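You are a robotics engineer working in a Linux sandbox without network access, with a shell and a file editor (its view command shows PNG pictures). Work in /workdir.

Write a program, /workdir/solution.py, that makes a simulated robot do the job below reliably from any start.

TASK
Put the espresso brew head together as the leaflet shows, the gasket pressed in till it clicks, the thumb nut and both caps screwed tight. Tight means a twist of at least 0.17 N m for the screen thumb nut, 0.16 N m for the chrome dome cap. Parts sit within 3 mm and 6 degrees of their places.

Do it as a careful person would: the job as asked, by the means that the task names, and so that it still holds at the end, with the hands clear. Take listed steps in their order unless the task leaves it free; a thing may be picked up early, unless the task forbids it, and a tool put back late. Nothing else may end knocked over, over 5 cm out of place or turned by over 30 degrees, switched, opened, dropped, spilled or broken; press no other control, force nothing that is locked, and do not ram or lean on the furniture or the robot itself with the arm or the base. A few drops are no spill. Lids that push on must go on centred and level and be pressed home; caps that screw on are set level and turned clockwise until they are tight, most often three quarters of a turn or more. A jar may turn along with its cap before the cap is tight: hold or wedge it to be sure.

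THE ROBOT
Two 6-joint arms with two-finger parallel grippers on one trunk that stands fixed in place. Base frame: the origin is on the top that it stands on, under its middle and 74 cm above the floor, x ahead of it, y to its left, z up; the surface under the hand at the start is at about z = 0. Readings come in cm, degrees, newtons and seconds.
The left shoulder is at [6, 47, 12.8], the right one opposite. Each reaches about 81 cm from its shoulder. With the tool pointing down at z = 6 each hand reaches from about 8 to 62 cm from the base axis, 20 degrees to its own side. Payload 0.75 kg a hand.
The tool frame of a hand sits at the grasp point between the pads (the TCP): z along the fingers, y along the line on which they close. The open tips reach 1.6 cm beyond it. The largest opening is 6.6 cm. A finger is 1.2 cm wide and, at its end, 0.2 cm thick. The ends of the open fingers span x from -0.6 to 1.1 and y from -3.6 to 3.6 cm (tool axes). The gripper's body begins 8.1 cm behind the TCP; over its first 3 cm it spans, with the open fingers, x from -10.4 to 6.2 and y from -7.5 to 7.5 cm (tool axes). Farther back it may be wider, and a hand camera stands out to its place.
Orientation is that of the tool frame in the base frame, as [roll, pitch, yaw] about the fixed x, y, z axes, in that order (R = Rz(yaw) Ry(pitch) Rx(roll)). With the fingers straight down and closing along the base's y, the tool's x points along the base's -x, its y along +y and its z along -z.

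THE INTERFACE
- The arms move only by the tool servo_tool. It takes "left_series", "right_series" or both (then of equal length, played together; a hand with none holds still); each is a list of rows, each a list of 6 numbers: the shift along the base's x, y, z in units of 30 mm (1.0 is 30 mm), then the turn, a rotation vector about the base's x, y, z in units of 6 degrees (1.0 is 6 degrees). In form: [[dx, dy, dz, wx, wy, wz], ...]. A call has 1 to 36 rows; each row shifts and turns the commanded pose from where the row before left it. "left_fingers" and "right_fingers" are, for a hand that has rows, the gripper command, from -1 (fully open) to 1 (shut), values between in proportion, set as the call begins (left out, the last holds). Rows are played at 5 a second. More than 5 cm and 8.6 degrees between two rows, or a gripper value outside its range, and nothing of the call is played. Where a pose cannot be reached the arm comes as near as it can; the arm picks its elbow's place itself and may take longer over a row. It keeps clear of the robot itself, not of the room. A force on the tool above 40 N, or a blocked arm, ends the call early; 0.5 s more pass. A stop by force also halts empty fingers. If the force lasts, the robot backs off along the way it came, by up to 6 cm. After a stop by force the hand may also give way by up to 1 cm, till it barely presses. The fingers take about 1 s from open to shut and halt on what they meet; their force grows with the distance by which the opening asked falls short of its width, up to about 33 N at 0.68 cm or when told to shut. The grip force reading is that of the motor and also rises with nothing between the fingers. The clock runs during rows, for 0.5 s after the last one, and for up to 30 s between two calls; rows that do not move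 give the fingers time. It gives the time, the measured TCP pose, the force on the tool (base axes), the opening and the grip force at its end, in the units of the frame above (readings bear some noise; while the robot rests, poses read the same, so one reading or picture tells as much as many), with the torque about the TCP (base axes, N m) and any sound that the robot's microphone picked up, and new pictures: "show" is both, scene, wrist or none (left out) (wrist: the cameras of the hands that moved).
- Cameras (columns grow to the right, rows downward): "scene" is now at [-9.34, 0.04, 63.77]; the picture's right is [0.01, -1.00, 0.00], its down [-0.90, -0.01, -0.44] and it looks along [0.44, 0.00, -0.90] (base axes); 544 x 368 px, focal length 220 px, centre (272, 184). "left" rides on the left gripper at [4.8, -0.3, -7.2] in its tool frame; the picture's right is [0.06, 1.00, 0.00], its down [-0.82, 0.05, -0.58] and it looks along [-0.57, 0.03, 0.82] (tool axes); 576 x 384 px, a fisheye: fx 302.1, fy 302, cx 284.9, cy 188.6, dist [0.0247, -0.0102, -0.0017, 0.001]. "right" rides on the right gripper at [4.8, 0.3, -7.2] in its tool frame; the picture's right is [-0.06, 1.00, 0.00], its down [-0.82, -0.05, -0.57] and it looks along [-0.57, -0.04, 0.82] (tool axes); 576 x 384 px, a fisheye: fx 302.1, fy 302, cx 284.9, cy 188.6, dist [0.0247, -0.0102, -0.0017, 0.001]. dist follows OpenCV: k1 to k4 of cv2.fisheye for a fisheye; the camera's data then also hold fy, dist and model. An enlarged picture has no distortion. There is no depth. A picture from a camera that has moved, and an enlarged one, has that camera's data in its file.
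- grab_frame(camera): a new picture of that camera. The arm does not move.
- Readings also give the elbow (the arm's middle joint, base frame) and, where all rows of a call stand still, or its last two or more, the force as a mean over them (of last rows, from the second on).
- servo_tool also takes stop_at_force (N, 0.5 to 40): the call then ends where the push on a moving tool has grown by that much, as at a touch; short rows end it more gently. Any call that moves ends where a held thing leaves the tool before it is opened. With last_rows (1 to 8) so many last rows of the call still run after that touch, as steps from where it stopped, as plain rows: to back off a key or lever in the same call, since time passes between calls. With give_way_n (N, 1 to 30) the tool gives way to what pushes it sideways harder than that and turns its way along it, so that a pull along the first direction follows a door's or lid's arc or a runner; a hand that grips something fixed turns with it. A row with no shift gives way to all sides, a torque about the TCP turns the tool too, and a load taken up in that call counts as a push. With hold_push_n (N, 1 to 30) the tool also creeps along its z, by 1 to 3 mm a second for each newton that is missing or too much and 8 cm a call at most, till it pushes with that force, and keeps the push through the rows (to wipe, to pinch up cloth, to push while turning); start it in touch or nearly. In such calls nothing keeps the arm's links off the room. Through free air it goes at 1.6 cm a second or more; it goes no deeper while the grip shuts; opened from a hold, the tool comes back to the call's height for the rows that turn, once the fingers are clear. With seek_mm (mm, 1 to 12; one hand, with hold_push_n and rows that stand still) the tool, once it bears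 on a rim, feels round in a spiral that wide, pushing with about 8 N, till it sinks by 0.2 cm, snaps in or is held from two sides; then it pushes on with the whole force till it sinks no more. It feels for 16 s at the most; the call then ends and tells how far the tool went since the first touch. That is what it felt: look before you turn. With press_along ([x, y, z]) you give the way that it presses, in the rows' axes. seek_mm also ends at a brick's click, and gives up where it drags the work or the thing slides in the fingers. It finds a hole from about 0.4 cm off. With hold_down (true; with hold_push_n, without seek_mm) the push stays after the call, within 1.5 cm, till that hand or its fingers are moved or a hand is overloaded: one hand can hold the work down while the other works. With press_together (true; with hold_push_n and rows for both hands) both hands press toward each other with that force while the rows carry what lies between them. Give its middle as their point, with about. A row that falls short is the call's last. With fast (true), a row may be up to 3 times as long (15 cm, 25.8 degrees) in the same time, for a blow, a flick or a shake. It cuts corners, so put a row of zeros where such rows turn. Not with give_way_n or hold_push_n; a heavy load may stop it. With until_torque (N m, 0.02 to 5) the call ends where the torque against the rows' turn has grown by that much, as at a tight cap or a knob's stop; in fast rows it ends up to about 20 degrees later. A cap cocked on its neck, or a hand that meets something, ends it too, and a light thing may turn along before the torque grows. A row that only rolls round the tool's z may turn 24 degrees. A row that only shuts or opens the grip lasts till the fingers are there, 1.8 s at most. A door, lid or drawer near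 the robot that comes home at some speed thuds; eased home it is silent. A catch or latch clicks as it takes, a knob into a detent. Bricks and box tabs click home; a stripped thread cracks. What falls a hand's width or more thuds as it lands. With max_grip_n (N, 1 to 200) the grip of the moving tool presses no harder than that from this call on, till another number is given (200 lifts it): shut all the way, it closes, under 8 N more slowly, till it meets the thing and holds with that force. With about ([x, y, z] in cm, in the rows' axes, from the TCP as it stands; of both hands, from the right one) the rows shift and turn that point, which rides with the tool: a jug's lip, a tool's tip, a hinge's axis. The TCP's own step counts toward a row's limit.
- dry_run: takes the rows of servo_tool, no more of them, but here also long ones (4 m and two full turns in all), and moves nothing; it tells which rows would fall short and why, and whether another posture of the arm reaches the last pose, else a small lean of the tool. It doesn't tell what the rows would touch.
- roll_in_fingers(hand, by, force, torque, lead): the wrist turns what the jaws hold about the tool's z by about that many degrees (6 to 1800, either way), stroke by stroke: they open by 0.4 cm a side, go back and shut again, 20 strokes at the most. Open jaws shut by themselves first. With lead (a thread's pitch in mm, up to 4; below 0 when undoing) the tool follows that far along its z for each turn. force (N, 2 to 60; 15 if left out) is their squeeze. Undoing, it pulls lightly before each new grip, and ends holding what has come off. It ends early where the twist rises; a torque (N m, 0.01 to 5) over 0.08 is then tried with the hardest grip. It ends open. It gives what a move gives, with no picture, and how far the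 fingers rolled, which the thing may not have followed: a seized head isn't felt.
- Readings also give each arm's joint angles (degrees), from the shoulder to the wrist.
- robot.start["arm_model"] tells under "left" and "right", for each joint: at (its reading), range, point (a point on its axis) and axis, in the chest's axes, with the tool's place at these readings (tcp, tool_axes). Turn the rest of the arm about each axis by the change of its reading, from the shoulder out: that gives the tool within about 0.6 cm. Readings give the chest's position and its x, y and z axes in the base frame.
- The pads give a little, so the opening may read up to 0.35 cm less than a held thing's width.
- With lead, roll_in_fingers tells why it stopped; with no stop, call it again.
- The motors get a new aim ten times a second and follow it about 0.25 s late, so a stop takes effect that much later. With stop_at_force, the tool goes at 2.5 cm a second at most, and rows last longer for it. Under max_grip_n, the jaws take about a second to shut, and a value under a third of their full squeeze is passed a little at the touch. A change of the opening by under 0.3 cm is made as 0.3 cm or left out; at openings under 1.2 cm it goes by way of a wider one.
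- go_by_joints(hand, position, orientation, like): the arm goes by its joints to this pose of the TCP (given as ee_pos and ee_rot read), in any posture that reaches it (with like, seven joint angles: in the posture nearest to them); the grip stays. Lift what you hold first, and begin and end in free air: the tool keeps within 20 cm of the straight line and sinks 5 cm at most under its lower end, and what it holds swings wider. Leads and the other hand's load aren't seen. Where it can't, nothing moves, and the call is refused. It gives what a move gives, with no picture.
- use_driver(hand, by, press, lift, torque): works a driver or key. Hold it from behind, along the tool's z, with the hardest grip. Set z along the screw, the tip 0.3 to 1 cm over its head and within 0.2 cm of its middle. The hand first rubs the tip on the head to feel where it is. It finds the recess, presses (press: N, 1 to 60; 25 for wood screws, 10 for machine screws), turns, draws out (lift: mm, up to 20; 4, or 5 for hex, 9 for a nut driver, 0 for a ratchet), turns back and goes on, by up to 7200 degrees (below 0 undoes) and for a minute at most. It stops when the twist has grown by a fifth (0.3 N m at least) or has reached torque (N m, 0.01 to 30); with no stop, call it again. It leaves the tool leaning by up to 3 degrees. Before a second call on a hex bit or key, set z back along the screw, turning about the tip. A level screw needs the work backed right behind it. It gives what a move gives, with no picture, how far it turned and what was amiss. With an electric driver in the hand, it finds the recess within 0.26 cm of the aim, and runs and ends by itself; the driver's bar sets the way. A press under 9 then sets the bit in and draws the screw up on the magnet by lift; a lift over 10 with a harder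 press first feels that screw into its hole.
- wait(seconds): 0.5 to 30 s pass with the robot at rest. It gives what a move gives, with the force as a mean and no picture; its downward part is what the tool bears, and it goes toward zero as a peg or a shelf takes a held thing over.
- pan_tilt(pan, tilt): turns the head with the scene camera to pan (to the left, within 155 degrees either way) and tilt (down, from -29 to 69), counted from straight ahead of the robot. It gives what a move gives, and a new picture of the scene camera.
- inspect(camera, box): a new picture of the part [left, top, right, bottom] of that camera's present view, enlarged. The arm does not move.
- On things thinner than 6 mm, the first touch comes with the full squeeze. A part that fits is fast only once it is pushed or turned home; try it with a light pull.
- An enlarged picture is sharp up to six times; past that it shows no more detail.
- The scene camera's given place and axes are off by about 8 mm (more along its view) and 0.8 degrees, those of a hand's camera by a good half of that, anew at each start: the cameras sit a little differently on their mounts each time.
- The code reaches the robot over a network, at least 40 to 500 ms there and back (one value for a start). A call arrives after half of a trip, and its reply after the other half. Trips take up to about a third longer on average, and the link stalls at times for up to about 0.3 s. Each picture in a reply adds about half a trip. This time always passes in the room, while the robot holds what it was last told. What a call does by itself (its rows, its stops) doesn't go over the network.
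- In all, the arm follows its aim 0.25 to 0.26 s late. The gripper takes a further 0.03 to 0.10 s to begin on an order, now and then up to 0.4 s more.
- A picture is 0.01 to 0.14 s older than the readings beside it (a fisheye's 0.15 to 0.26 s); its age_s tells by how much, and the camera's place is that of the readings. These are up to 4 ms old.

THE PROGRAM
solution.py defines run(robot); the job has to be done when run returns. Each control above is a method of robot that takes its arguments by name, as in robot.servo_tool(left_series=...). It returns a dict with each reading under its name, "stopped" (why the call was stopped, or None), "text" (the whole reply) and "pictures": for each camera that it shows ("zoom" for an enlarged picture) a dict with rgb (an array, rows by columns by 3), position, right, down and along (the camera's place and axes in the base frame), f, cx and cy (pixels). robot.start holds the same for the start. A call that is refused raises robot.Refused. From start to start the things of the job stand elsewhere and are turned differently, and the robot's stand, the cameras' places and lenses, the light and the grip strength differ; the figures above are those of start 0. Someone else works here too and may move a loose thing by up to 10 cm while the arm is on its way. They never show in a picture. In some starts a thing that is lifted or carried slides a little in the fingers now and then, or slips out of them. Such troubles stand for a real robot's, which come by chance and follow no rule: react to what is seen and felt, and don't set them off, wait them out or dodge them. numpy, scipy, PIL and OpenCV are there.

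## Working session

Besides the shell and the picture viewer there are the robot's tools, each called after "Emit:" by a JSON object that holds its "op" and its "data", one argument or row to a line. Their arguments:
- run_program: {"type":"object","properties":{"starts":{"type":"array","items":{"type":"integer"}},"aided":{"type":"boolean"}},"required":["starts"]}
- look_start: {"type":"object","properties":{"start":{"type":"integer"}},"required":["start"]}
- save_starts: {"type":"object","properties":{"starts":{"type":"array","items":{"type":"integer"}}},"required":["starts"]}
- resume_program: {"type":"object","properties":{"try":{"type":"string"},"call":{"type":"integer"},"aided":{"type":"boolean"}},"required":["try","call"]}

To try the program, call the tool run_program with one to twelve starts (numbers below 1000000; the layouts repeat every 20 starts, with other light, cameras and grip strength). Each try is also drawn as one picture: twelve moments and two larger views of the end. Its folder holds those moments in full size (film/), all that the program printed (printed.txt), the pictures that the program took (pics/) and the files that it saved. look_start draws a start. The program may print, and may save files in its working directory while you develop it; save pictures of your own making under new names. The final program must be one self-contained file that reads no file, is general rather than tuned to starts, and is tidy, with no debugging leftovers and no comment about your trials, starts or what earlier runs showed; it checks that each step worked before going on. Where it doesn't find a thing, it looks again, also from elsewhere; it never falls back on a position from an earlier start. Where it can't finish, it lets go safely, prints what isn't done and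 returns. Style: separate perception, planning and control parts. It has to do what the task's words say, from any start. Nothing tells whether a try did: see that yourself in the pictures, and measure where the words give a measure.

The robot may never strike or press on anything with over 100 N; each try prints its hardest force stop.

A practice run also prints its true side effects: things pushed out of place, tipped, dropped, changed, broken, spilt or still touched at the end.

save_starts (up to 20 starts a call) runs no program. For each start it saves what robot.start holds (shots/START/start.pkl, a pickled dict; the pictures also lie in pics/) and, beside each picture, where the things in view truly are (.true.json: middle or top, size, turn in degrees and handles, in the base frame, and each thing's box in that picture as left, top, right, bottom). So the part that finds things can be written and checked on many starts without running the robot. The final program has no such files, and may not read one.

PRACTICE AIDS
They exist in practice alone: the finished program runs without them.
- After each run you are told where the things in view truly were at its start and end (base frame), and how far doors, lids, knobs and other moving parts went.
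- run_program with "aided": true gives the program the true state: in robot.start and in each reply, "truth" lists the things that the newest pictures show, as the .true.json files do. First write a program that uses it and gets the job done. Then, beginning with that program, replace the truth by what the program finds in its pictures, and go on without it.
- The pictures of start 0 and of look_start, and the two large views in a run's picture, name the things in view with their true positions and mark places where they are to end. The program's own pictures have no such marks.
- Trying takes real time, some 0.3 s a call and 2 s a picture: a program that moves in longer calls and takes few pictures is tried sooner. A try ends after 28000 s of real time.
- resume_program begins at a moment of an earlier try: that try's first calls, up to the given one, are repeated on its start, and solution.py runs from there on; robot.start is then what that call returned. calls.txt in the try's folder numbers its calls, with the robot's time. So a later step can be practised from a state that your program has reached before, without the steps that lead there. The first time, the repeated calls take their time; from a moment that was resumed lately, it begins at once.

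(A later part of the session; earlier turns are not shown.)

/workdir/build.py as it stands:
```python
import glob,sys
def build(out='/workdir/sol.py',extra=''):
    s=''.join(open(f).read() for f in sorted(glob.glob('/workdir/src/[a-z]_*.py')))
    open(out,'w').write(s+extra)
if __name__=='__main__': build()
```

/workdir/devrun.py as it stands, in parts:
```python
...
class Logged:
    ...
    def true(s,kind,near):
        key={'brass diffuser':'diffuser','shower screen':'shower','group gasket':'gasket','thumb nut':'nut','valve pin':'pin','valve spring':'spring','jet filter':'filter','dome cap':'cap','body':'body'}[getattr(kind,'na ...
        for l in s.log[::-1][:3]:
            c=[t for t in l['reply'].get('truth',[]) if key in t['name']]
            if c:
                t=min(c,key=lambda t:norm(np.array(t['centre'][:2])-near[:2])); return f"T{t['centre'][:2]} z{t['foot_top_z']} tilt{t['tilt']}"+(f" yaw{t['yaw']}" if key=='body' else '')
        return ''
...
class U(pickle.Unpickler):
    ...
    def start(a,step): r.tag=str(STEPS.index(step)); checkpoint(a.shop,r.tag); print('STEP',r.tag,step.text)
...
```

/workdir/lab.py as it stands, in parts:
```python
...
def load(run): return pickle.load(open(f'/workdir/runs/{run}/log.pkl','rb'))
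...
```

```bash
cd /workdir; cat src/f_plan.py
```

```text
# ======================================================================================
# Planning: what an arm reaches, what is in its way, and how to take and carry a part
# ======================================================================================

FULL_SPAN = 59.8        # shoulder to wrist, a little short of a straight arm
TRAVEL_HEIGHT = 17.0    # of the tool, with a held part well above the brew head


def stance_of(side, tool):
    """A pose about the shoulder: radius, bearing, height, twist, lean outward and sideways."""
    out = tool[:3, 3] - SHOULDERS[side]
    lean = turn_onto(-UP, tool[:3, 2])
    twist = wrap(heading(turn(-lean) @ tool[:3, 1]) - 90 - heading(out))
    lean = turn(-UP * heading(out)) @ lean
    return np.array([norm(out[:2]), heading(out), tool[2, 3], twist, -lean[1], lean[0]])


def pose_of(side, stance):
    radius, bearing, height, twist, lean_out, lean_aside = stance
    position = flat(SHOULDERS[side]) + radius * towards(bearing) + height * UP
    return pose(position, turn(UP * bearing) @ turn([lean_aside, -lean_out, 0]) @ fingers_down(twist))


def overreach(model, tool):
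    """By how much a pose is beyond the arm's stretch or its wrist's range; 0 or less is fine."""
    reading = model.reading_for(tool)
    points, axes = skeleton(model.side, reading)
    pitch = angle_between(axes[3], axes[5])
    return max(norm(points[3] - points[0]) - FULL_SPAN, (pitch - 121) / 3, (18 - pitch) / 3,
               (angle_between(axes[4], reading[:3, 1]) - 160) / 3,
               10 - norm((points[3] - points[0])[:2]))


def leaned_into_reach(model, tool):
    """The pose with the least added outward lean that the arm can take."""
    stance = stance_of(model.side, tool)
    for _ in range(25):
        if overreach(model, pose_of(model.side, stance)) <= 0:
            break
        stance[4] += 2
    return pose_of(model.side, stance)


def solid(xs, ys, zs, spacing=3.0):
    """Points all through a box."""
    return box_corners(*(np.linspace(*ends, int(np.ptp(ends) / spacing) + 2) for ends in (xs, ys, zs)))


HAND_POINTS = np.concatenate([solid((-10.4, 0), (-3, 3), (-8.1, -11)),
                              solid((-3, 3), (-7.5, 7.5), (-8.1, -14)),
                              solid((3, 6.4), (-2, 2), (-6.2, -12)),
                              solid((-3, 3), (-3, 3), (-14, -23))])


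def finger_points(gap):
    return np.concatenate([finger_corners(half, length)
                           for half in (-gap / 2, gap / 2) for length in (2, 4, 6)])


def outside_box(points, low, high):
    beyond = np.maximum(np.subtract(low, points), points - np.asarray(high))
    return norm(np.maximum(beyond, 0), axis=-1) + np.minimum(beyond.max(-1), 0)


def outside_post(points, centre, radius, height):
    radial = norm(points[:, :2] - centre[:2], axis=1)
    return outside_box(np.c_[radial, points[:, 2]], (-99, -99), (radius, height))


def distance_map(mask):
    """For each cell of the table, how far it is outside a marked area (negative inside)."""
    mask = mask.astype(np.uint8)
    return cv2.distanceTransform(1 - mask, cv2.DIST_L2, 5) - cv2.distanceTransform(mask, cv2.DIST_L2, 5)


def look_up(layer, x, y):
    column = np.clip(np.round(x - Table.XS[0]), 0, len(Table.XS) - 1).astype(int)
    row = np.clip(np.round(y - Table.YS[0]), 0, len(Table.YS) - 1).astype(int)
    return layer[row, column]


class Room:
    """The things that a hand has to keep clear of, but for a part at apart_from."""

    CELLS = np.stack(np.meshgrid(Table.XS, Table.YS, [0]), -1)[:, :, 0]

    def __init__(self, table, body, apart_from=None):
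        self.body = body
        self.parts = [(group[0].place, group[0].kind.shape) for group in table.clusters()]
        covered = ~table.bare
        if apart_from is not None:
            self.parts = [part for part in self.parts if norm(flat(part[0] - apart_from)) > 2.5]
        self.to_clutter = distance_map(covered)
        # Whatever large hides the far side of the table counts as the leaflet.
        hidden = covered & (self.CELLS[..., 0] > 38)
        if body is not None:
            hidden &= outside_box(carry(inv(body), self.CELLS), -BOARD, BOARD) > 2
        self.to_leaflet = distance_map(cv2.morphologyEx(hidden.astype(np.uint8), cv2.MORPH_OPEN, np.ones((7, 7))))

    def clearance(self, points):
        """The least distance from these points to anything that stands on the table."""
        x, y, z = points.T
        gaps = [np.maximum(look_up(self.to_leaflet, x - 0.25 * z, y) - 1, z - 28),
                outside_post(points, np.zeros(2), 5.5, 9), np.hypot(x + 0.12 * z, y) - 3]
        for shoulder in SHOULDERS.values():
            gaps += [outside_post(points, shoulder, 11, 2), outside_post(points, shoulder, 7.5, 18)]
        if self.body is not None:
            local = carry(inv(self.body), points)
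            gaps += [outside_box(local, -BOARD, BOARD), outside_box(local, (-9.1, -3.6, 0), (11.5, 3.6, 9))]
        gaps += [outside_post(points, place, shape.radius, shape.height) for place, shape in self.parts]
        return np.min(gaps)


def between_stances(side, first, last):
    count = int(np.ceil(np.max(np.abs(last - first) / [3, 3.5, 3, 7, 5, 5])))
    return [pose_of(side, stance) for stance in np.linspace(first, last, count + 1)[1:]]


def sweep(side, start, end):
    """Poses from one to another that keep within the wrist's range."""
    return between_stances(side, stance_of(side, start), stance_of(side, end))


def routes(model, room, start, end):
    """Ways from one pose to another round the shoulder, drawn in more or less; the best first."""
    first, last = stance_of(model.side, start), stance_of(model.side, end)
    points = np.concatenate([HAND_POINTS, finger_points(OPEN), [UP * 5]])
    options = []
    for limit in (99, 46, 38, 30):
        inner = [np.r_[np.clip(stance[0], 20, limit), stance[1:]] for stance in (first, last)]
        corners = [first, *inner, last]
        poses = [tool for a, b in zip(corners, corners[1:]) for tool in between_stances(model.side, a, b)]
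        clearance = room.clearance(np.concatenate([carry(tool, points) for tool in [start, *poses]]))
        options.append((min(clearance, 3.0) + 0.01 * limit, poses))
    for _, poses in sorted(options, key=lambda option: -option[0]):
        yield [leaned_into_reach(model, tool) for tool in poses[:-1]] + [end]


def viewpoint(model, eye, target, roll=0.0):
    """The tool pose that has the camera at eye, with the target just ahead of the fingers."""
    sight = target - eye
    rotation = fingers_down(heading(sight), angle_between(sight, -UP) - 14) @ turn(UP * roll)
    return pose(eye - rotation @ model.mount()[:3, 3], rotation)


def lookouts_round(model, room, place):
    """Poses from which the camera sees the table all round a place."""
    bearing = heading(place - SHOULDERS[model.side])
    tools = [pose(flat(place) - 4 * towards(bearing + twist) + UP * 23, fingers_down(bearing + twist))
             for twist in (0, 100, -100)]
    return [tool for tool in (leaned_into_reach(model, tool) for tool in tools) if is_free(model, room, [tool])]


# Leans of the fingers, tried in turn where an arm has to reach far out or close in.
LEANS = (0, 3, 6, -8, 9, 12, -14, 16, 20, -20, 25, -26, -32)
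RELAY_COST = 4.0
TIPS = np.array([0.25, 0.0, TIP_Z])     # the middle between the fingertips, in tool axes


def held_as_planned(kind, lean):
    """The pose in the tool's axes of a part that stood upright when it was gripped at this lean."""
    rotation = fingers_down(0, lean).T
    return pose([*kind.axis, TIP_Z] - rotation @ UP * (kind.shape.height - kind.depth), rotation)


def holding(held, foot, yaw, up=UP):
    """The tool pose that has a held part stand at foot, with the camera facing yaw."""
    return pose(foot, turn(turn_onto(UP, up)) @ turn(UP * yaw)) @ inv(held)


def opening_for(kind):
    return min(OPEN, kind.width + 1.8)


def is_free(model, room, tools):
    """Whether the arm reaches all of these poses with room for its hand."""
    points = np.concatenate([carry(tool, HAND_POINTS) for tool in tools])
    return (min(room.clearance(points), points[:, 2].min()) > 0.5
            and all(overreach(model, tool) <= 0 for tool in tools))


def plan_on_table(model, room, kind, place, held):
    """The facings at which a part can be taken from the table or put there, as (cost, yaw)."""
    bearing = heading(place - SHOULDERS[model.side])
    options = []
    for twist in range(-150, 151, 15):
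        tool = holding(held, place, bearing + twist)
        fingers = room.clearance(carry(tool, finger_points(opening_for(kind))))
        if fingers > 0 and is_free(model, room, [tool, raised(tool, kind.depth + 1)]):
            hand = room.clearance(carry(tool, HAND_POINTS))
            beside = place + np.outer([-1, 1], towards(bearing + twist + 90)) * (kind.shape.radius + 2)
            clutter = look_up(room.to_clutter, *beside[:, :2].T).min()
            cost = 3 * max(0, 1.5 - fingers) + max(0, 3 - hand) + 0.5 * max(0, 1.5 - clutter)
            options.append((cost + abs(twist) / 90, bearing + twist))
    return sorted(options)


def plan_on_body(model, room, step, held):
    """The best facing to bring a held part to its place on the body: (cost, yaw), or None."""
    low, high = (carry(room.body, step.foot(z)) for z in (step.seat, step.entry + 0.8))
    bearing = heading(low - SHOULDERS[model.side])
    options = []
    for twist in range(-120, 121, 15):
        tools = [holding(held, foot, bearing + twist) for foot in (low, high)]
        if is_free(model, room, tools):
            hand = room.clearance(carry(tools[0], HAND_POINTS))
            options.append((abs(twist) / 90 + max(0, 3 - hand), bearing + twist))
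    return min(options, default=None)


def plan_stroke(model, room, kind, foot):
    """The grip and the facing that begin a long clockwise stroke, at the least lean; or None."""
    bearing = heading(foot - SHOULDERS[model.side])
    yaws = bearing + np.arange(140, -141, -7)
    for lean in LEANS:
        held = held_as_planned(kind, lean)
        free = [is_free(model, room, [holding(held, foot + UP * 0.6, yaw)]) for yaw in yaws]
        runs = np.split(yaws, np.flatnonzero(np.diff(free)) + 1)[0 if free[0] else 1::2]
        longest = max(runs, key=len, default=())
        if len(longest) > 14:
            return held, longest[0]
    return None


def about_axis(held, angle):
    """The motion, in the tool's axes, that turns a held part clockwise about its axis."""
    return pivot(held[:3, 3], -angle * held[:3, 2])


def free_turn(model, room, tool, held):
    """By how much a held part can be turned clockwise in one stroke."""
    angle = 0
    while angle < 273 and is_free(model, room, [tool @ about_axis(held, angle + 7)]):
        angle += 7
    return angle


def plan_press(model, room, point, twist):
    """The pose with the least lean that has the fingertips at a point; or None."""
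    for lean in LEANS:
        rotation = fingers_down(heading(point - SHOULDERS[model.side]) + twist, lean)
        tool = pose(point - rotation @ TIPS, rotation)
        if is_free(model, room, [tool, raised(tool, 1)]):
            return tool
    return None


@dataclass
class Grip:
    """How an arm is to take a part from the table."""
    cost: float
    model: ArmModel
    kind: Kind
    place: np.ndarray
    yaw: float
    lean: float
    fitter: ArmModel = None     # the arm that it has to be put down for, if it cannot be fitted so

    def tool(self, place=None):
        place = self.place if place is None else place
        return holding(held_as_planned(self.kind, self.lean), place, self.yaw)


def plan_grips(model, room, kind, place, leans):
    """The grips of a part on the table, the better ones first. leans gives the cost of each."""
    for lean, extra in leans.items():
        for cost, yaw in plan_on_table(model, room, kind, place, held_as_planned(kind, lean))[:3]:
            yield Grip(cost + extra + abs(lean) / 5, model, kind, place, yaw, lean)


def fitting_leans(model, room, step):
    """The leans at which an arm can do a step, each with its cost."""
    leans = {}
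    for lean in (lean for lean in LEANS if abs(lean) <= 16):
        plan = plan_on_body(model, room, step, held_as_planned(step.kind, lean))
        if plan is not None:
            leans[lean] = plan[0] + abs(lean) / (1 if step.pitch else 5)
    return leans


def plan_step(models, room, step, place):
    """The grips that a step can begin with, the better ones first."""
    leans = {model: fitting_leans(model, room, step) for model in models}
    fitter = min(models, key=lambda model: min(leans[model].values(), default=np.inf))
    if not leans[fitter]:
        return ()
    relay = dict.fromkeys(LEANS, RELAY_COST + min(leans[fitter].values()))
    direct = [plan_grips(model, room, step.kind, place, leans[model]) for model in models]
    relayed = [(replace(grip, fitter=fitter) for grip in plan_grips(model, room, step.kind, place, relay))
               for model in models]
    return best_first(direct + relayed)


def best_first(plans):
    return heapq.merge(*plans, key=lambda plan: plan.cost)


def free_places(room, models, near):
    """Bare places on the table that these arms reach with ease, the handiest first."""
    cells = Room.CELLS[::2, ::2].reshape(-1, 3)
    space = np.minimum(look_up(room.to_clutter, *cells[:, :2].T), outside_box(carry(inv(room.body), cells), -BOARD, BOARD))
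    for place, shape in room.parts:
        space = np.minimum(space, norm(cells - place, axis=1) - shape.radius)
    radii = np.array([norm(flat(cells - SHOULDERS[model.side]), axis=1) for model in models])
    cost = (np.maximum(8 - space, 0) + 0.5 * np.maximum(radii.max(0) - 50, 0)
            + np.maximum(25 - radii.min(0), 0) + np.maximum(16 - norm(cells, axis=1), 0)
            + 0.05 * norm(cells - near, axis=1))
    usable = (space > 3.5) & (radii.max(0) < 58) & (radii.min(0) > 20) & (cells[:, 0] > 4)
    return [cells[k] for k in np.argsort(cost) if usable[k]]
```

```bash
cd /workdir; cat src/c_edges.py
```

```text
# ======================================================================================
# Perception: laying models over pictures
# ======================================================================================


class View:
    """An enlarged, undistorted picture. Its methods take points in the camera's own axes."""

    def __init__(self, picture):
        self.image = cv2.GaussianBlur(picture["rgb"].astype(np.float32), (0, 0), 0.7)
        self.focal = picture["f"]
        self.centre = np.array([picture["cx"], picture["cy"]]) - 0.5
        self.free = np.ones(self.image.shape[:2], np.uint8)     # 0 where the hand is in the way
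        self.free[[0, -1]] = self.free[:, [0, -1]] = 0

    def pixels(self, points):
        return points[..., :2] / np.maximum(points[..., 2:], 0.05) * self.focal + self.centre

    def rays(self, pixels):
        slopes = (np.asarray(pixels, float) - self.centre) / self.focal
        return np.concatenate([slopes, np.ones_like(slopes[..., :1])], axis=-1)

    def sample(self, pixels, layer=None):
        layer = self.image if layer is None else layer
        grid = pixels.astype(np.float32).reshape(len(pixels), -1, 2)
        values = cv2.remap(layer, grid, None, cv2.INTER_LINEAR, borderMode=cv2.BORDER_REPLICATE)
        return values.reshape(pixels.shape[:-1] + layer.shape[2:])

    def shows(self, pixels):
        return self.sample(pixels, self.free) > 0

    def cover(self, corners, margin=0.0):
        """Marks the picture as blocked behind a convex solid, grown by a margin."""
        corners = (corners[:, None] + box_corners(*[(-margin, margin)] * 3)).reshape(-1, 3)
        hull = cv2.convexHull(np.clip(self.pixels(corners), -3e4, 3e4).astype(np.int32))
        cv2.fillConvexPoly(self.free, hull, 0)


# An outline is an N x 3 x 3 array: for each sample its point, the edge's direction there and
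# the direction out of the material.

def straight_edge(start, end, outward, count):
    points = np.linspace(start, end, count)
    directions = unit(np.subtract(end, start)), np.asarray(outward, float)
    return np.stack([points, *(np.broadcast_to(d, points.shape) for d in directions)], axis=1)


def round_edge(radius, height):
    angles = np.linspace(0, 2 * np.pi, int(24 + 20 * radius), endpoint=False)
    outward = np.c_[np.cos(angles), np.sin(angles), 0 * angles]
    return np.stack([radius * outward + UP * height, np.cross(UP, outward), outward], axis=1)


def shifted(outline, shift):
    return outline + np.outer([1, 0, 0], shift)


def behind_drums(points, eye, drums, margin=-0.03):
    """Which points an eye cannot see for the upright cylinders of a shape."""
    hidden = np.zeros(len(points), bool)
    ray = eye - points
    nearest = -(points[:, :2] * ray[:, :2]).sum(1) / np.maximum((ray[:, :2] ** 2).sum(1), 1e-9)
    for radius, bottom, top in drums:
        low, high = ((z - points[:, 2]) / np.maximum(ray[:, 2], 1e-6)
                     for z in (bottom - margin, top + margin))
        along = np.clip(nearest, np.maximum(low, 0), np.maximum(high, 0))
        passes = norm(points[:, :2] + along[:, None] * ray[:, :2], axis=1) < radius + margin
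        hidden |= passes & (high > 0)
    return hidden


def coil_outline(shape, eye):
    """A coil's silhouette, inside and out; the edges between its turns are too alike to be used."""
    radius, bottom, top = shape.drums[0]
    rings = np.concatenate([round_edge(radius - shape.wire, z)
                            for z in np.linspace(bottom + shape.wire, top - shape.wire, 9)])
    core, along = rings[:, 0], rings[:, 1]
    across = unit(np.cross(along, eye - core))
    outline = np.concatenate([np.stack([core + shape.wire * side, along, side], axis=1)
                              for side in (across, -across)])
    beside = outline[:, 0] + 0.04 * outline[:, 2]
    passes = norm(np.cross(core - beside[:, None], unit(beside - eye)[:, None]), axis=-1).min(1)
    return outline[passes > shape.wire + 0.02]


def round_outline(shape, eye, with_foot=True):
    """The rims and flanks of a round thing that an eye sees."""
    if shape.wire:
        return coil_outline(shape, eye)
    edges = [round_edge(*rim) for rim in shape.rims]
    if with_foot:
        edges.append(round_edge(*shape.drums[0][:2]))
    for radius, bottom, top in shape.drums:
        if norm(eye[:2]) > 1.3 * radius:
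            spread = np.degrees(np.arccos(radius / norm(eye[:2])))
            count = 2 + int(8 * (top - bottom) * norm(unit(eye)[:2]))
            for side in (towards(heading(eye) - spread), towards(heading(eye) + spread)):
                edges.append(straight_edge(radius * side + UP * (bottom + 0.1),
                                           radius * side + UP * (top - 0.1), side, count))
    outline = np.concatenate(edges) if edges else np.zeros((0, 3, 3))
    return outline[~behind_drums(outline[:, 0], eye, shape.drums)]


def board_outline(eye):
    """The board's silhouette against the table."""
    edges = []
    for axis, sign in ((0, -1), (0, 1), (1, -1), (1, 1)):
        outward, along = np.eye(3)[axis] * sign, np.eye(3)[1 - axis] * (BOARD[1 - axis] - 0.5)
        middle = outward * BOARD[axis] + UP * (0.08 if eye @ outward > BOARD[axis] else BOARD[2])
        edges.append(straight_edge(middle - along, middle + along, outward, 40))
    return np.concatenate(edges)


def unhidden(outline, eye, things):
    """What an eye sees of an outline past round things, given as (place, shape)."""
    for place, shape in things:
        outline = outline[~behind_drums(outline[:, 0] - place, eye - place, shape.drums)]
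    return outline


def body_outline(eye, fitted=()):
    """The edges of the bowl, the ports and the parts fitted to them, given as (place, shape)."""
    things = [*BODY, *fitted]
    edges = [shifted(round_outline(shape, eye - place, with_foot=False), place)
             for place, shape in things if not shape.wire]
    return unhidden(np.concatenate(edges), eye, things)


# A finger tapers toward its tip. Each of its faces: place at the tip, slope per cm back.
OPEN, TIP_Z = 6.6, 1.6
FINGER_FAR, FINGER_NEAR = (-0.21, -0.342), (0.78, 0.209)
FINGER_INNER, FINGER_OUTER = (0.0, 0.091), (0.197, 0.415)


def finger_point(x_face, y_face, back, half_gap):
    y = abs(half_gap) + y_face[0] + y_face[1] * back
    return np.array([x_face[0] + x_face[1] * back, np.copysign(y, half_gap), TIP_Z - back])


def finger_corners(half_gap, length=5.5):
    return np.array([finger_point(x_face, y_face, back, half_gap) for back in (0, length)
                     for x_face in (FINGER_FAR, FINGER_NEAR)
                     for y_face in (FINGER_INNER, FINGER_OUTER)])


def finger_outline(gap):
    """The silhouette of the open fingers' ends in their hand's camera, in tool axes."""
    edges = []
    for half in (-gap / 2, gap / 2):
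        for faces, outward in (((FINGER_FAR, FINGER_INNER), (-1, -half / gap, 0)),
                               ((FINGER_NEAR, FINGER_OUTER), (1, half / gap, 0))):
            edges.append(straight_edge(finger_point(*faces, 0.2, half),
                                       finger_point(*faces, 2.2, half), outward, 20))
        ends = [finger_point(face, FINGER_INNER, 0, half) for face in (FINGER_FAR, FINGER_NEAR)]
        edges.append(straight_edge(*np.linspace(*ends, 11)[[1, -2]], UP, 12))
    return np.concatenate(edges)


def woodiness(rgb):
    return np.clip((rgb[..., 0] - rgb[..., 1]) / (rgb[..., 0] + rgb[..., 1] + 20), -0.08, 0.1) * 300


def blackness(rgb):
    return -np.clip(rgb[..., 1], 25, 70)


def project(view, frame, outline):
    """The pixels of an outline's points and its outward normals in the picture."""
    pixels = view.pixels(carry(frame, outline[:, 0]))
    along, outward = (view.pixels(carry(frame, outline[:, 0] + 0.01 * outline[:, k])) - pixels
                      for k in (1, 2))
    normals = unit(np.c_[along[:, 1], -along[:, 0]])
    return pixels, normals * np.where((normals * outward).sum(1) < 0, -1, 1)[:, None]


def find_edges(view, pixels, normals, reach, trait=None):
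    """How far along each normal the picture has an edge, and where one was found at all.

    With a trait, only a step from much of it to little of it counts; else any change of colour.
    """
    pitch = max(0.5, reach / 25)
    steps = np.arange(-np.ceil(reach / pitch) - 3, np.ceil(reach / pitch) + 4) * pitch
    line = pixels[:, None] + steps[:, None] * normals[:, None]
    colours = view.sample(line)
    if trait is None:
        strength = norm(colours[:, 4:] - colours[:, :-4], axis=-1)
    else:
        strength = trait(colours[:, :-4]) - trait(colours[:, 4:])
    free = view.shows(line)
    strength *= free[:, 4:] & free[:, :-4]
    steps = steps[2:-2]
    weighted = strength * np.exp(-0.5 * (steps / reach) ** 2)
    summits = (strength[:, 1:-1] >= strength[:, 2:]) & (strength[:, 1:-1] >= strength[:, :-2])
    best = (weighted[:, 1:-1] * summits).argmax(1) + 1
    before, peak, after = (strength[np.arange(len(best)), best + k] for k in (-1, 0, 1))
    found = (peak > 12) & (peak >= before) & (peak >= after) & (before > 0) & (after > 0)
    nudge = 0.5 * (before - after) / np.minimum(before - 2 * peak + after, -1e-6)
    return steps[best] + pitch * np.clip(nudge, -0.5, 0.5), found


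@dataclass
class Fit:
    frame: np.ndarray           # the model's pose in the camera's axes
    information: np.ndarray     # of a step (shift, turn) of the model in its own axes
    matches: list               # per outline: the share of its visible points that met an edge
    counts: list                # per outline: how many of its points are in view


def fit_outlines(view, guess, outlines, reaches, spread, start=None):
    """Moves a model till its outlines lie on the picture's edges.

    outlines(eye, reach) lists (outline, trait); spread says how far the guess may be off in
    each of the model's six directions; reaches are the widths of the search, in pixels.
    """
    frame = guess if start is None else start
    prior = np.diag(1.0 / np.square(spread))
    for reach in reaches:
        points, normals, targets, sights = [], [], [], []
        for outline, trait in outlines(inv(frame)[:3, 3], reach):
            outline = outline[carry(frame, outline[:, 0])[:, 2] > 2.0]
            if len(outline) == 0:
                sights.append((0, 0))
                continue
            pixels, normal = project(view, frame, outline)
            offsets, found = find_edges(view, pixels, normal, reach, trait)
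            found &= view.shows(pixels) | (reach > 10)
            sights.append((found.sum(), view.shows(pixels).sum()))
            points.append(outline[found, 0])
            normals.append(normal[found])
            targets.append((pixels + offsets[:, None] * normal)[found])
        points, normals, targets = (np.concatenate(a + [np.zeros((0, n))])
                                    for a, n in ((points, 3), (normals, 2), (targets, 2)))
        noise = max(reach / 4, 0.6)
        for _ in range(4):
            seen = carry(frame, points)
            misses = ((view.pixels(seen) - targets) * normals).sum(1)
            slope = np.c_[normals, -(normals * seen[:, :2]).sum(1) / seen[:, 2]]
            slope = (slope * view.focal / seen[:, 2:]) @ frame[:3, :3]
            jacobian = np.c_[slope, np.radians(np.cross(points, slope))]
            weights = 0.2 / (noise ** 2 + misses ** 2)      # neighbours' errors go together
            information = (jacobian.T * weights) @ jacobian
            off = step_between(np.eye(4), inv(guess) @ frame)
            step = -np.linalg.solve(information + prior, jacobian.T @ (weights * misses) + prior @ off)
            frame = frame @ stepped(np.eye(4), step)
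    close = np.split(np.abs(misses) < max(1.2, reach / 2), np.cumsum([n for n, _ in sights])[:-1])
    return Fit(frame, information, [c.sum() / max(n, 1) for c, (_, n) in zip(close, sights)],
               [n for _, n in sights])


def slide_into_place(view, frame, outline, reach):
    """Slides a model across the line of sight, by up to reach cm, to where edges run along it.

    Gives its new pose and the mean strength of the edges there (0 to 1).
    """
    size = view.focal / frame[2, 3]
    blur = max(1.0, 0.03 * size)
    pixels, normals = project(view, frame, outline)
    corner = np.floor(pixels.min(0) - reach * size - 4 * blur)
    extent = np.minimum(np.ptp(pixels, axis=0) + 2 * reach * size + 8 * blur, 1200).astype(int)
    window = corner + np.stack(np.meshgrid(*map(np.arange, extent)), -1)
    smooth = cv2.GaussianBlur(view.sample(window), (0, 0), blur)
    across, down = (cv2.Sobel(smooth, cv2.CV_32F, 1 - k, k) * blur / 8 for k in (0, 1))
    grain = np.dstack([(across ** 2 - down ** 2).sum(-1), 2 * (across * down).sum(-1)])
    grain *= (view.shows(window) / (norm(grain, axis=-1) + 25))[..., None]
    doubled = np.c_[normals[:, 0] ** 2 - normals[:, 1] ** 2, 2 * normals[:, 0] * normals[:, 1]]
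    steps = np.arange(-reach * size, reach * size, max(blur, reach * size / 30))
    shifts = np.stack(np.meshgrid(steps, steps), -1).reshape(-1, 2)
    scores = (view.sample(pixels - corner + shifts[:, None], grain) * doubled).sum(-1).mean(-1)
    return pose((*shifts[scores.argmax()] / size, 0)) @ frame, scores.max()
```

```bash
cd /workdir; cat src/d_find.py src/e_arm.py
```

```text
# ======================================================================================
# Perception: finding the fingers, the body and the parts
# ======================================================================================


def find_tips(view, mount, gap):
    """The point between the open fingers' tips in the camera's axes, or None."""
    outline = finger_outline(gap)
    fit = fit_outlines(view, inv(mount), lambda eye, reach: [(outline, blackness if reach > 3 else None)],
                       (45, 25, 12, 6, 3, 2), [0.5] * 6)
    return carry(fit.frame, UP * TIP_Z) if fit.matches[0] > 0.8 else None


def seen_from_above(view, camera, height, xs, ys, layer):
    """A layer of the picture mapped on a level plane, and where the picture shows that plane."""
    points = carry(inv(camera), np.stack(np.broadcast_arrays(xs[None], ys[:, None], height), -1))
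    pixels = view.pixels(points)
    return view.sample(pixels, layer), view.shows(pixels) & (points[..., 2] > 1)


def spot_board(view, camera):
    """The best match of a wooden rectangle on the teal table: its score and its pose."""
    cell = 0.75
    xs, ys = np.arange(-15, 75, cell), np.arange(-55, 55, cell)
    red, green, blue = np.moveaxis(np.log(view.image + 10), -1, 0)
    wood = (red - green > 0.12) & (green - blue > 0.2) & (green > np.log(55))
    teal = red - green < -0.08
    layers, shown = seen_from_above(view, camera, BOARD[2], xs, ys,
                                    np.dstack([wood, teal]).astype(np.float32))
    wood, teal = np.moveaxis(layers * shown[..., None], -1, 0)
    grid = np.stack(np.meshgrid(*[np.arange(-24, 25) * cell] * 2), -1)
    best = (0.0, np.eye(4))
    for yaw in range(0, 180, 10):
        outside = (np.abs(grid @ turn(UP * yaw)[:2, :2]) - BOARD[:2]).max(-1)
        board, border = ((band / band.sum()).astype(np.float32) for band in
                         ((-4 < outside) & (outside < -0.5), (1 < outside) & (outside < 4)))
        score = (np.clip(cv2.filter2D(wood - teal, -1, board), 0, 1)
                 * np.clip(cv2.filter2D(teal - wood, -1, border), 0, 1))
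        row, column = np.unravel_index(score.argmax(), score.shape)
        if score.max() > best[0]:
            best = (score.max(), pose((xs[column], ys[row], 0), turn(UP * yaw)))
    return best


def fit_body(view, guess, spread, reaches, fitted=(), start=None):
    """Fits the board's edges and, in the narrower searches, the brew head's."""
    def outlines(eye, reach):
        found = [(board_outline(eye), woodiness if reach > 3 else None)]
        return found + [(body_outline(eye, fitted), None)] if reach <= 6 else found

    return fit_outlines(view, guess, outlines, reaches, spread, start)


def refind_body(view, guess, fitted=(), spread=(2, 2, 2, 3, 3, 3)):
    """Fits the body from a guess that is a few cm off at most. Gives None if it does not fit."""
    board = fit_body(view, guess, spread, (30, 15, 8)).frame
    slid, _ = slide_into_place(view, board, body_outline(inv(board)[:3, 3], fitted), 1.5)
    fit = max((fit_body(view, guess, spread, (6, 6, 4, 3, 2, 1.5, 1.5), fitted, start)
               for start in (guess, board, slid)), key=lambda each: sum(each.matches))
    return fit if fit.matches[0] > 0.6 and fit.matches[1] > 0.65 else None


def find_body(view, camera, fitted=()):
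    """Finds and fits the body anywhere in a picture, or gives None."""
    score, rough = spot_board(view, camera)
    if score < 0.15:
        return None
    board = fit_body(view, inv(camera) @ rough, [4, 4, 4, 6, 6, 10], (60, 40, 25, 15)).frame
    return refind_body(view, board, fitted) or refind_body(view, board @ pivot(UP, UP * 180), fitted)


def fit_part(view, guess, shape, reach, spread, others=()):
    """Fits a round part that is up to reach cm from the guess, across the line of sight.

    others are the round things that may hide some of it, placed from its foot.
    """
    def outlines(eye, _):
        return [(unhidden(round_outline(shape, eye), eye, others), None)]

    start, _ = slide_into_place(view, guess, outlines(inv(guess)[:3, 3], 0)[0][0], reach)
    size = view.focal / guess[2, 3]
    reaches = [max(1.5, size * cm) for cm in (0.12, 0.08, 0.05, 0.035, 0.035)]
    return fit_outlines(view, guess, outlines, reaches, spread, start)


def fit_load(view, mount, kind, held, fresh):
    """Fits a part in the fingers, from its last known pose in the tool's axes.

    Fresh from the table, its height is known. Later it may have slid along the fingers.
    """
    shape = kind.shape
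    if fresh:
        held = pose((0, kind.axis[1] - carry(held, UP * shape.height)[1], 0)) @ held
    if shape.wire:
        spread = [0.2, 0.01, 0.01, 0.3, 0.5, 0.01] if fresh else [0.04, 0.01, 0.4, 0.3, 0.5, 0.01]
    else:
        spread = [0.2, 0.1, 0.1, 2, 2, 0.01] if fresh else [0.15, 0.1, 0.3, 2, 4, 0.01]
    fit = fit_part(view, inv(mount) @ held, shape, 0.4, spread)
    if not fresh and fit.matches[0] < 0.6:
        slid = [fit_part(view, inv(mount) @ held @ pose(UP * z), shape, 0.5, spread) for z in (-0.8, -0.4, 0.4)]
        best = max(slid, key=lambda each: each.matches[0])
        fit = best if best.matches[0] > fit.matches[0] + 0.15 else fit
    return fit


def tints(view):
    """Each pixel's colour (red and blue against green) less the table's there; and bare table."""
    logs = np.log(cv2.GaussianBlur(view.image, (0, 0), 0.8) + 12)
    tint = logs[..., [0, 2]] - logs[..., [1]]
    teal = (tint[..., 0] < -0.1) & (np.abs(tint[..., 1] + 0.07) < 0.2) & (view.image[..., 1] > 35)

    def spread(layer):
        small = cv2.resize(layer.astype(np.float32), (48, 48), interpolation=cv2.INTER_AREA)
        return cv2.resize(cv2.GaussianBlur(small, (0, 0), 2.5), teal.shape[::-1])

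    usual = np.median(tint[teal], axis=0) if teal.any() else np.array([-0.25, -0.07])
    table = (spread(tint * teal[..., None]) + 1e-3 * usual) / (spread(teal) + 1e-3)[..., None]
    return tint - table, (norm(tint - table, axis=-1) < 0.11) & (table[..., 0] < -0.1)


def colour_of(tint):
    """Names the colour of a set of pixels."""
    red, blue = np.median(tint[norm(tint, axis=1) >= np.median(norm(tint, axis=1))], axis=0)
    if blue > 0.2 and red < 0.15:
        return "blue"
    if red > 0.85 and blue > -0.2:
        return "red"
    return "brass" if blue < -0.13 else "steel"


def silhouette(view, frame, drums):
    """The convex outline in the picture of a round thing's cylinders."""
    points = np.concatenate([round_edge(radius, z)[::3, 0] for radius, *ends in drums for z in ends])
    return cv2.convexHull(view.pixels(carry(frame, points)).astype(np.float32))


def overlap(a, b):
    return cv2.intersectConvexConvex(a, b)[0]


@dataclass
class Spot:
    """Something that may be a part of this kind, standing at this place on the table."""
    kind: Kind
    place: np.ndarray
    score: float
    sharpness: float    # pixels per cm


def spot_parts(view, camera, tint, bare):
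    """What stands apart on the table: for each blob, its likeness to each kind of its colour."""
    mask = cv2.morphologyEx((~bare).astype(np.uint8), cv2.MORPH_OPEN, np.ones((3, 3)))
    blobs = cv2.findContours(mask * view.free, cv2.RETR_CCOMP, cv2.CHAIN_APPROX_NONE)
    spots = []
    for contour, links in zip(blobs[0], blobs[1][0] if blobs[0] else ()):
        hull = cv2.convexHull(contour).astype(np.float32)
        area = cv2.contourArea(hull)
        if links[3] >= 0 or area < 25:
            continue
        ray = camera[:3, :3] @ unit(view.rays(contour[:, 0].mean(0)))
        if ray[2] > -0.5:
            continue
        inside = cv2.fillConvexPoly(np.zeros_like(mask), hull.astype(np.int32), 1) & mask
        colour = colour_of(tint[inside > 0])
        for kind in (kind for kind in KINDS if kind.colour == colour):
            radius, _, top = kind.shape.drums[-1]
            frame = inv(camera) @ pose(flat(camera[:3, 3] + ray * (0.8 * top - camera[2, 3]) / ray[2]))
            if not 0.25 < area / (np.pi * (radius * view.focal / frame[2, 3]) ** 2) < 9:
                continue
            if view.shows(silhouette(view, frame, [(radius, top)])[:, 0]).mean() > 0.8:
                spots.append(liken(view, camera, frame, kind, hull))
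    return spots


def liken(view, camera, frame, kind, blob):
    """Lays a kind's outline on a blob: its top must be filled, and nothing stand out beyond it."""
    frame, edges = slide_into_place(view, frame, round_outline(kind.shape, inv(frame)[:3, 3]), 0.8)
    radius, _, top = kind.shape.drums[-1]
    face, whole = silhouette(view, frame, [(radius, top)]), silhouette(view, frame, kind.shape.drums)
    score = overlap(face, blob) / cv2.contourArea(face) * overlap(whole, blob) / cv2.contourArea(blob)
    centre = carry(camera @ frame, UP * top)
    ray = centre - camera[:3, 3]
    return Spot(kind, flat(centre + ray * (top - centre[2]) / ray[2]),
                score * max(edges, 0), view.focal / frame[2, 3])


class Table:
    """What the looks so far have shown of the table: where it is bare, and where parts stand."""

    XS, YS = np.arange(-25.0, 85.0), np.arange(-75.0, 76.0)

    def __init__(self):
        self.bare = np.zeros((len(self.YS), len(self.XS)), bool)
        self.spots = []

    def add_look(self, view, camera, body):
        tint, bare = tints(view)
        layer = bare.astype(np.float32)
        seen, shown = seen_from_above(view, camera, 0.0, self.XS, self.YS, layer)
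        self.bare |= shown & (seen > 0.9)
        self.spots = [spot for spot in self.spots if not self._gone(spot, view, camera, layer)]
        self.spots += [spot for spot in spot_parts(view, camera, tint, bare)
                       if (np.abs(carry(inv(body), spot.place)) > BOARD).any()]

    @staticmethod
    def _gone(spot, view, camera, bare):
        around = np.concatenate([round_edge(r, spot.kind.shape.height)[:, 0] for r in (0.4, 1.0, 2.4)])
        points = carry(inv(camera), spot.place + around)
        pixels = view.pixels(points)
        sharp = view.focal / max(points[:, 2].max(), 1.0) > 0.7 * spot.sharpness
        return sharp and view.shows(pixels).all() and view.sample(pixels, bare).mean() > 0.99

    def forget(self, place, kinds=KINDS):
        self.spots = [spot for spot in self.spots
                      if spot.kind not in kinds or norm(flat(spot.place - place)) > 2.5]

    def clusters(self):
        """The spots, grouped by place, each group with its sharpest first."""
        groups = []
        for spot in sorted(self.spots, key=lambda spot: -spot.sharpness * spot.score):
            near = [group for group in groups if norm(group[0].place - spot.place) < 2.5]
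            if near:
                near[0].append(spot)
            else:
                groups.append([spot])
        return groups

    def assign(self, kinds):
        """The likeliest place for each of these parts, or None where there is none."""
        groups = self.clusters()
        support = np.zeros((len(kinds), len(groups) + len(kinds)))
        for row, kind in enumerate(kinds):
            for column, group in enumerate(groups):
                support[row, column] = sum(spot.score ** 3 * spot.sharpness
                                           for spot in group if spot.kind == kind)
        _, columns = linear_sum_assignment(np.sqrt(support), maximize=True)
        return [next(spot.place for spot in groups[column] if spot.kind == kind)
                if support[row, column] > 0.3 else None
                for row, (kind, column) in enumerate(zip(kinds, columns))]


# ======================================================================================
# The arm model: reach, and the difference between the readings and where the hand truly is
# ======================================================================================

SHOULDERS = {"left": np.array([6.0, 47.0, 12.8]), "right": np.array([6.0, -47.0, 12.8])}
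UPPER_ARM, FOREARM, HAND = 30.58, 30.0, 20.0


def skeleton(side, tool):
    """A point on each of the six joint axes, and the axes, for a pose of the tool."""
    shoulder, wrist = SHOULDERS[side], tool[:3, 3] - HAND * tool[:3, 2]
    span = norm(wrist - shoulder)
    across = unit(np.cross(UP, wrist - shoulder))
    cosine = (UPPER_ARM ** 2 + span ** 2 - FOREARM ** 2) / (2 * UPPER_ARM * span)
    rise = np.degrees(np.arccos(np.clip(cosine, -1, 1)))
    elbow = shoulder + UPPER_ARM * turn(-rise * across) @ unit(wrist - shoulder)
    forearm = unit(wrist - elbow)
    axes = [UP, across, across, forearm, unit(np.cross(forearm, tool[:3, 2])), tool[:3, 2]]
    return np.array([shoulder, shoulder, elbow, wrist, wrist, wrist]), np.array(axes)


class ArmModel:
    """Offsets of the six joints, their sag under the arm's weight, and the camera's mount."""

    SPREAD = np.r_[[4.0] * 6, [0.8] * 4, [0.5] * 3]     # offsets, sags, the mount's turn

    def __init__(self, side, mount):
        self.side = side
        self.given_mount = mount
        self.tips_seen = inv(mount)[:3] @ [0, 0, TIP_Z, 1]
        self.errors = np.zeros(len(self.SPREAD))

    def mount(self, errors=None):
        """The camera in the tool's axes: turned as calibrated, placed as it sees the tips."""
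        errors = self.errors if errors is None else errors
        rotation = turn(errors[10:]) @ self.given_mount[:3, :3]
        return pose(UP * TIP_Z - rotation @ self.tips_seen, rotation)

    def true_pose(self, reading, errors=None):
        errors = self.errors if errors is None else errors
        points, axes = skeleton(self.side, reading)
        masses = np.array([points[3], points[3], reading[:3, 3], reading[:3, 3]])
        levers = (np.cross(masses - points[1:5], -UP) * axes[1:5]).sum(1) / [50, 30, 20, 20]
        angles = errors[:6] + np.r_[0, errors[6:10] * levers, 0]
        result = reading
        for point, axis, angle in zip(points[::-1], axes[::-1], angles[::-1]):
            result = pivot(point, axis * angle) @ result
        return result

    def reading_for(self, true):
        reading = true
        for _ in range(6):
            reading = stepped(reading, step_between(self.true_pose(reading), true))
        return reading

    def camera(self, reading, errors=None):
        return self.true_pose(reading, errors) @ self.mount(errors)


@dataclass
class Sighting:
    """The body as one hand's camera saw it."""
    model: ArmModel
    reading: np.ndarray
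    fit: Fit


def calibrate(models, sightings, body):
    """Fits the arms' errors to all sightings of the body. Gives the body's pose."""
    count = len(ArmModel.SPREAD)
    floor = np.diag(np.square([0.04, 0.04, 0.04, 0.1, 0.1, 0.1]))
    weights = [np.linalg.cholesky(inv(inv(s.fit.information + 1e-3 * np.eye(6)) + floor)).T
               for s in sightings]

    def unpack(values):
        errors = dict(zip(models, values[3:].reshape(-1, count)))
        return pose((*values[:2], 0), turn(UP * values[2])), errors

    def misses(values):
        frame, errors = unpack(values)
        result = [errors[model] / ArmModel.SPREAD for model in models]
        for sighting, weight in zip(sightings, weights):
            camera = sighting.model.camera(sighting.reading, errors[sighting.model])
            off = weight @ step_between(np.eye(4), inv(sighting.fit.frame) @ inv(camera) @ frame)
            result.append(off / (1 + off @ off / 30) ** 0.25)
        return np.concatenate(result)

    first = np.r_[body[:2, 3], heading(body[:3, 0]), np.ravel([model.errors for model in models])]
    body, errors = unpack(least_squares(misses, first, max_nfev=12, ftol=1e-3).x)
    for model in models:
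        model.errors = errors[model]
    return body
```

```bash
cd /workdir; cat lab.py tr.py sheet.py x1.py; ls runs | tail -40; df -h /workdir | tail -1; nproc; free -g
```

```text
import pickle,json,sys,time
import build; build.build()
import sol
from sol import *
from sheet import sheet
np.set_printoptions(precision=2,suppress=True,linewidth=200)
def rpy(r): return Rotation.from_euler('xyz',r,degrees=True).as_matrix()
def load(run): return pickle.load(open(f'/workdir/runs/{run}/log.pkl','rb'))
def truth(start): return json.load(open(f'/workdir/shots/{start%20}/pics/000_scene.true.json'))['things']
def body_truth(start):
    t=truth(start)[0]; return pose(t['centre'][:2]+[0],turn(UP*t['yaw']))
def tool_of(st,h): return pose(st[h+'_ee_pos'],rpy(st[h+'_ee_rot']))
def cam_of(pic):
    u,_,v=np.linalg.svd(np.array([pic['right'],pic['down'],pic['along']]).T); return pose(pic['position'],u@v)
def draw(view,frame,outline,im=None,col=(0,255,0),s=1):
    if im is None: im=cv2.resize(np.clip(view.image,0,255).astype(np.uint8),None,fx=s,fy=s,interpolation=cv2.INTER_CUBIC)
    for u in view.pixels(carry(frame,outline[:,0])):
        if np.abs(u).max()<2000: cv2.circle(im,tuple(int(x) for x in ((u+0.5)*s-0.5)*16),16,col,-1,cv2.LINE_AA,4)
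    return im

import glob
def R(run): return run if 'start' in run else run.replace('_','_start')
def entry(run,n): return [l for l in load(R(run)) if l['n']==n][0]
def picture(run,n):
    l=entry(run,n); return dict(l['reply']['pictures']['zoom'],rgb=cv2.imread(f"/workdir/runs/{R(run)}/own/{n:03d}.png")[...,::-1].copy())
from lab import *
run,a,b=sys.argv[1],int(sys.argv[2]),int(sys.argv[3])
for l in load(R(run)):
    if a<=l['n']<=b:
        k=l['args']; r=l['reply']
        if l['name']!='servo_tool':
            print(l['n'],l['name'],l['tag'][:40],*[f"{t['name'][-6:]}{t['centre']}t{t['tilt']}" for t in r.get('truth',[]) if len(sys.argv)>4 and any(w in t['name'] for w in sys.argv[4:])]); continue
        h='left' if 'left_series' in k else 'right'; rows=np.array(k[h+'_series']).sum(0)*[3,3,3,6,6,6]
        print(l['n'],l['tag'].split('<',1)[-1][:18].ljust(18),h[0],np.round(rows,1),r[h+'_ee_pos'],np.round(r[h+'_ee_rot']).astype(int),'F',np.round(r.get(h+'_mean force',r[h+'_contact_force']),1),'T',r[h+'_torque'][2],'g',r[h+'_finger_gap'],r[h+'_gripper_force'],(r['stopped'] or '')[:30],r.get('heard',''))
import sys,pickle,cv2,numpy as np
def sheet(ims,cols,size,out,labels=None):
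    rows=(len(ims)+cols-1)//cols
    M=np.zeros((rows*size,cols*size,3),np.uint8)
    for k,im in enumerate(ims):
        s=size/max(im.shape[:2]); im=cv2.resize(np.ascontiguousarray(im),None,fx=s,fy=s,interpolation=cv2.INTER_AREA if s<1 else cv2.INTER_CUBIC)[:size,:size]
        im=np.ascontiguousarray(im)
        if labels: cv2.putText(im,str(labels[k]),(2,11),cv2.FONT_HERSHEY_SIMPLEX,0.38,(255,255,0),1)
        M[k//cols*size:k//cols*size+im.shape[0],k%cols*size:k%cols*size+im.shape[1]]=im
    cv2.imwrite(out,M[...,::-1])
if __name__=='__main__':
    tag,cols,size=sys.argv[1],int(sys.argv[2]),int(sys.argv[3])
    ims=[];lab=[]
    for run in sys.argv[4:]:
        for i,l in enumerate(pickle.load(open(f'runs/{run}/log.pkl','rb'))):
            if l['name']=='inspect' and all(t in l['tag'] for t in tag.split(',')):
                ims.append(cv2.imread(f"runs/{run}/own/{l['n']:03d}.png")[...,::-1]); lab.append(run[-2:]+' %d '%l['n']+l['tag'])
    print(len(ims)); sheet(ims,cols,size,'tmp/a.png',lab)
import devrun,sol
from sol import *
def main(robot):
    def stroke(self,held,angle,torque):
        start,first=self.command,self.reading
        count=int(np.ceil(angle/7.9))
        k=stroke.k=getattr(stroke,'k',-1)+1
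        opt=[dict(give_way_n=2,hold_push_n=6),dict(give_way_n=2),dict(hold_push_n=6)][k%3]
        reply=self.play([start@about_axis(held,angle*k/count) for k in range(1,count+1)],until_torque=torque,**opt)
        print('   OPT',opt,'dt',reply['time_s'],'shift',step_between(first,self.reading)[:3])
        turned=-np.dot(turn_of(first[:3,:3].T@self.reading[:3,:3]),held[:3,2])
        return (turned+45)%360-45,bool(reply['stopped'])
    Hand.stroke=stroke
    Hand.relax=lambda self,down=0:None
    devrun.main(robot,'031_start1',3,4)
010_start26
010_start27
010_start28
010_start29
011_start11
012_start11
013_start11
014_start11
015_start11
016_start11
017_start11
018_start11
019_start11
020_start11
021_start11
022_start11
023_start11
024_start11
025_start11
026_start11
027_start11
028_start11
029_start11
029_start14
029_start17
030_start11
030_start14
030_start17
030_start2
031_start1
031_start10
031_start11
031_start15
031_start17
031_start18
031_start19
031_start4
031_start5
031_start9
032_start1
/dev/vda        252G  2.2G   79G   3% /
2
               total        used        free      shared  buff/cache   available
Mem:               3           0           3           0           0           3
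Swap:              0           0           0
```

```bash
cd /workdir; grep -l "left the tool" runs/*/printed.txt; for r in 031_start19 031_start5; do echo $r; grep -n -B7 -A4 "left the tool" runs/$r/printed.txt | cut -c1-210; done
```

```text
runs/029_start17/printed.txt
runs/031_start11/printed.txt
runs/031_start19/printed.txt
runs/031_start4/printed.txt
runs/031_start5/printed.txt
runs/032_start1/printed.txt
031_start19
37-  175 pressed [([-1.27, 2.9, 13.45], 'snap')]
38-== CK 3 call 175 t 262.1 cpu 33
39-STEP 3 thumb nut on the stud
40- 176 take left thumb nut [25.79 35.86  0.  ]  twist -45 lean 0 cost 0.5
41-  181 part 0.85 [25.62 36.03 -0.01] T[25.8, 35.8] z[0.0, 1.4] tilt0
42-  184 part 0.81 [25.58 36.06  0.01] T[25.8, 35.8] z[0.0, 1.4] tilt0
43-  188 load 0.69 gap 2.29 top [0.05 0.   0.58] axis [ 0.2 -0.4] foot [25.61 36.07  0.02] T[25.8, 35.8] z[0.0, 1.4] tilt0
44:   !! call 190 play<follow<travel<hover ['heard: thud', 'stopped in row 6 (left hand): the held thing left the tool; the commanded pose is now the measured one']
45-  190 load LOST gap 0.0
46-thumb nut on the stud: the thumb nut is not in the fingers
47-  190 SEARCH thumb nut [26.27 35.17 17.08]
48- 203 take left thumb nut [17.27 36.17  0.  ]  twist 0 lean 0 cost 1.2
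031_start5
40- 185 PUT DOWN left [29.05  8.23  4.87]
41- 186 take left group gasket [26.95  6.88 -0.  ]  twist 0 lean 0 cost 0.7
42-  190 part 0.91 [26.94  6.87 -0.17] T[26.9, 6.8] z[0.0, 1.5] tilt0
43-  193 part 0.90 [26.94  6.89 -0.15] T[26.9, 6.8] z[0.0, 1.5] tilt0
44-  198 load 0.92 gap 0.42 top [ 0.29 -2.48  0.96] axis [0.4 0.2] foot [26.96  6.87 -0.13] T[26.9, 6.8] z[0.0, 1.5] tilt0
45-  201 load 0.89 gap 0.42 top [ 0.29 -2.48  0.97] axis [0.5 0.2] foot [42.33  6.54 10.39] T[42.2, 6.4] z[10.6, 12.1] tilt1
46-  205 body NONE T[42.4, 0.9] z[0.0, 8.1] tilt0 yaw-91.0
47:   !! call 207 play<follow<travel<hover ['stopped in row 7 (left hand): the held thing left the tool; the commanded pose is now the measured one']
48-  207 load LOST gap 0.0
49-gasket round the screen: the group gasket is not in the fingers
50-  207 SEARCH group gasket [44.57  7.99 14.65]
51-Stopped at 'gasket round the screen': no group gasket was found within reach.
```

```bash
cd /workdir; ls runs/031_start11; python3 - <<'E'
import pickle
s=pickle.load(open('shots/0/start.pkl','rb'))
for j in s['arm_model']['left']['joints'] if 'joints' in s['arm_model']['left'] else s['arm_model']['left'].items(): print(j)
import json
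for t in json.load(open('shots/0/pics/000_scene.true.json'))['things']: print({k:v for k,v in t.items() if k!='box'})
E
```

```text
calls.txt
ck_0.pkl
ck_1.pkl
ck_2.pkl
ck_3.pkl
ck_4.pkl
ck_5.pkl
ck_6.pkl
ck_7.pkl
ck_8.pkl
film.png
log.pkl
printed.txt
solution.py
('at', [41.7, 11.26, 0.0, 76.07, -0.02, 93.5, 41.41])
('range', [[-175.0, 175.0], [-104.0, 70.0], [0.0, 0.0], [2.0, 178.0], [-175.0, 175.0], [-105.0, 126.0], [-175.0, 175.0]])
('point', [[6.0, 47.0, -4.8], [6.0, 47.0, 0.0], [6.0, 47.0, 0.0], [14.73, 39.22, 28.26], [29.65, 25.93, 29.2], [37.11, 19.29, 29.67], [37.0, 19.39, 19.19]])
('axis', [[0.0, 0.0, -1.0], [0.6652, 0.7467, 0.0], [0.0, 0.0, 0.0], [0.6652, 0.7467, 0.0], [-0.7458, 0.6645, -0.0467], [0.6652, 0.7467, 0.0003], [0.0105, -0.0098, 0.9999]])
('slides', [False, False, False, False, False, False, False])
('tcp', [36.91, 19.48, 9.69])
('tool_axes', [[-0.9999, 0.0041, 0.0098], [0.0042, 0.9999, 0.0097], [-0.0097, 0.0098, -0.9999]])
{'name': 'brew head body', 'centre': [20.9, 5.8, 4.1], 'size': [24.0, 13.0, 8.1], 'yaw': -103.0, 'tilt': 0, 'foot_top_z': [0.0, 8.1]}
{'name': 'brass diffuser', 'centre': [26.0, 27.3, 0.8], 'size': [4.0, 3.8, 1.6], 'yaw': -55.0, 'tilt': 0, 'foot_top_z': [0.0, 1.6]}
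{'name': 'shower screen', 'centre': [1.2, 27.9, 0.6], 'size': [4.4, 4.4, 1.2], 'yaw': -77.0, 'tilt': 0, 'foot_top_z': [0.0, 1.2]}
{'name': 'brass valve pin', 'centre': [32.6, -4.3, 2.0], 'size': [1.8, 1.8, 4.0], 'yaw': 72.0, 'tilt': 0, 'foot_top_z': [0.0, 4.0]}
{'name': 'valve spring', 'centre': [36.5, -27.5, 1.2], 'size': [1.8, 1.7, 2.4], 'yaw': 90.0, 'tilt': 0, 'foot_top_z': [0.0, 2.4]}
{'name': 'blue jet filter', 'centre': [23.2, -25.7, 2.0], 'size': [1.4, 1.4, 4.0], 'yaw': 155.0, 'tilt': 0, 'foot_top_z': [0.0, 4.0]}
{'name': 'group gasket', 'centre': [35.5, 37.5, 0.8], 'size': [5.6, 5.5, 1.5], 'yaw': -24.0, 'tilt': 0, 'foot_top_z': [0.0, 1.5]}
{'name': 'screen thumb nut', 'centre': [7.7, 6.9, 0.7], 'size': [2.4, 2.3, 1.4], 'yaw': 90.0, 'tilt': 0, 'foot_top_z': [0.0, 1.4]}
{'name': 'chrome dome cap', 'centre': [30.9, -24.3, 1.7], 'size': [3.2, 3.2, 3.3], 'yaw': -39.0, 'tilt': 0, 'foot_top_z': [0.0, 3.3]}
{'name': 'chrome dome cap', 'centre': [11.4, -16.0, 1.7], 'size': [3.2, 3.2, 3.3], 'yaw': 17.0, 'tilt': 0, 'foot_top_z': [0.0, 3.3]}
{'name': 'leaflet', 'centre': [51.6, 5.0, 13.3], 'size': [42.0, 19.3, 26.5], 'yaw': -101.0, 'tilt': 0, 'foot_top_z': [0.0, 26.5]}
```

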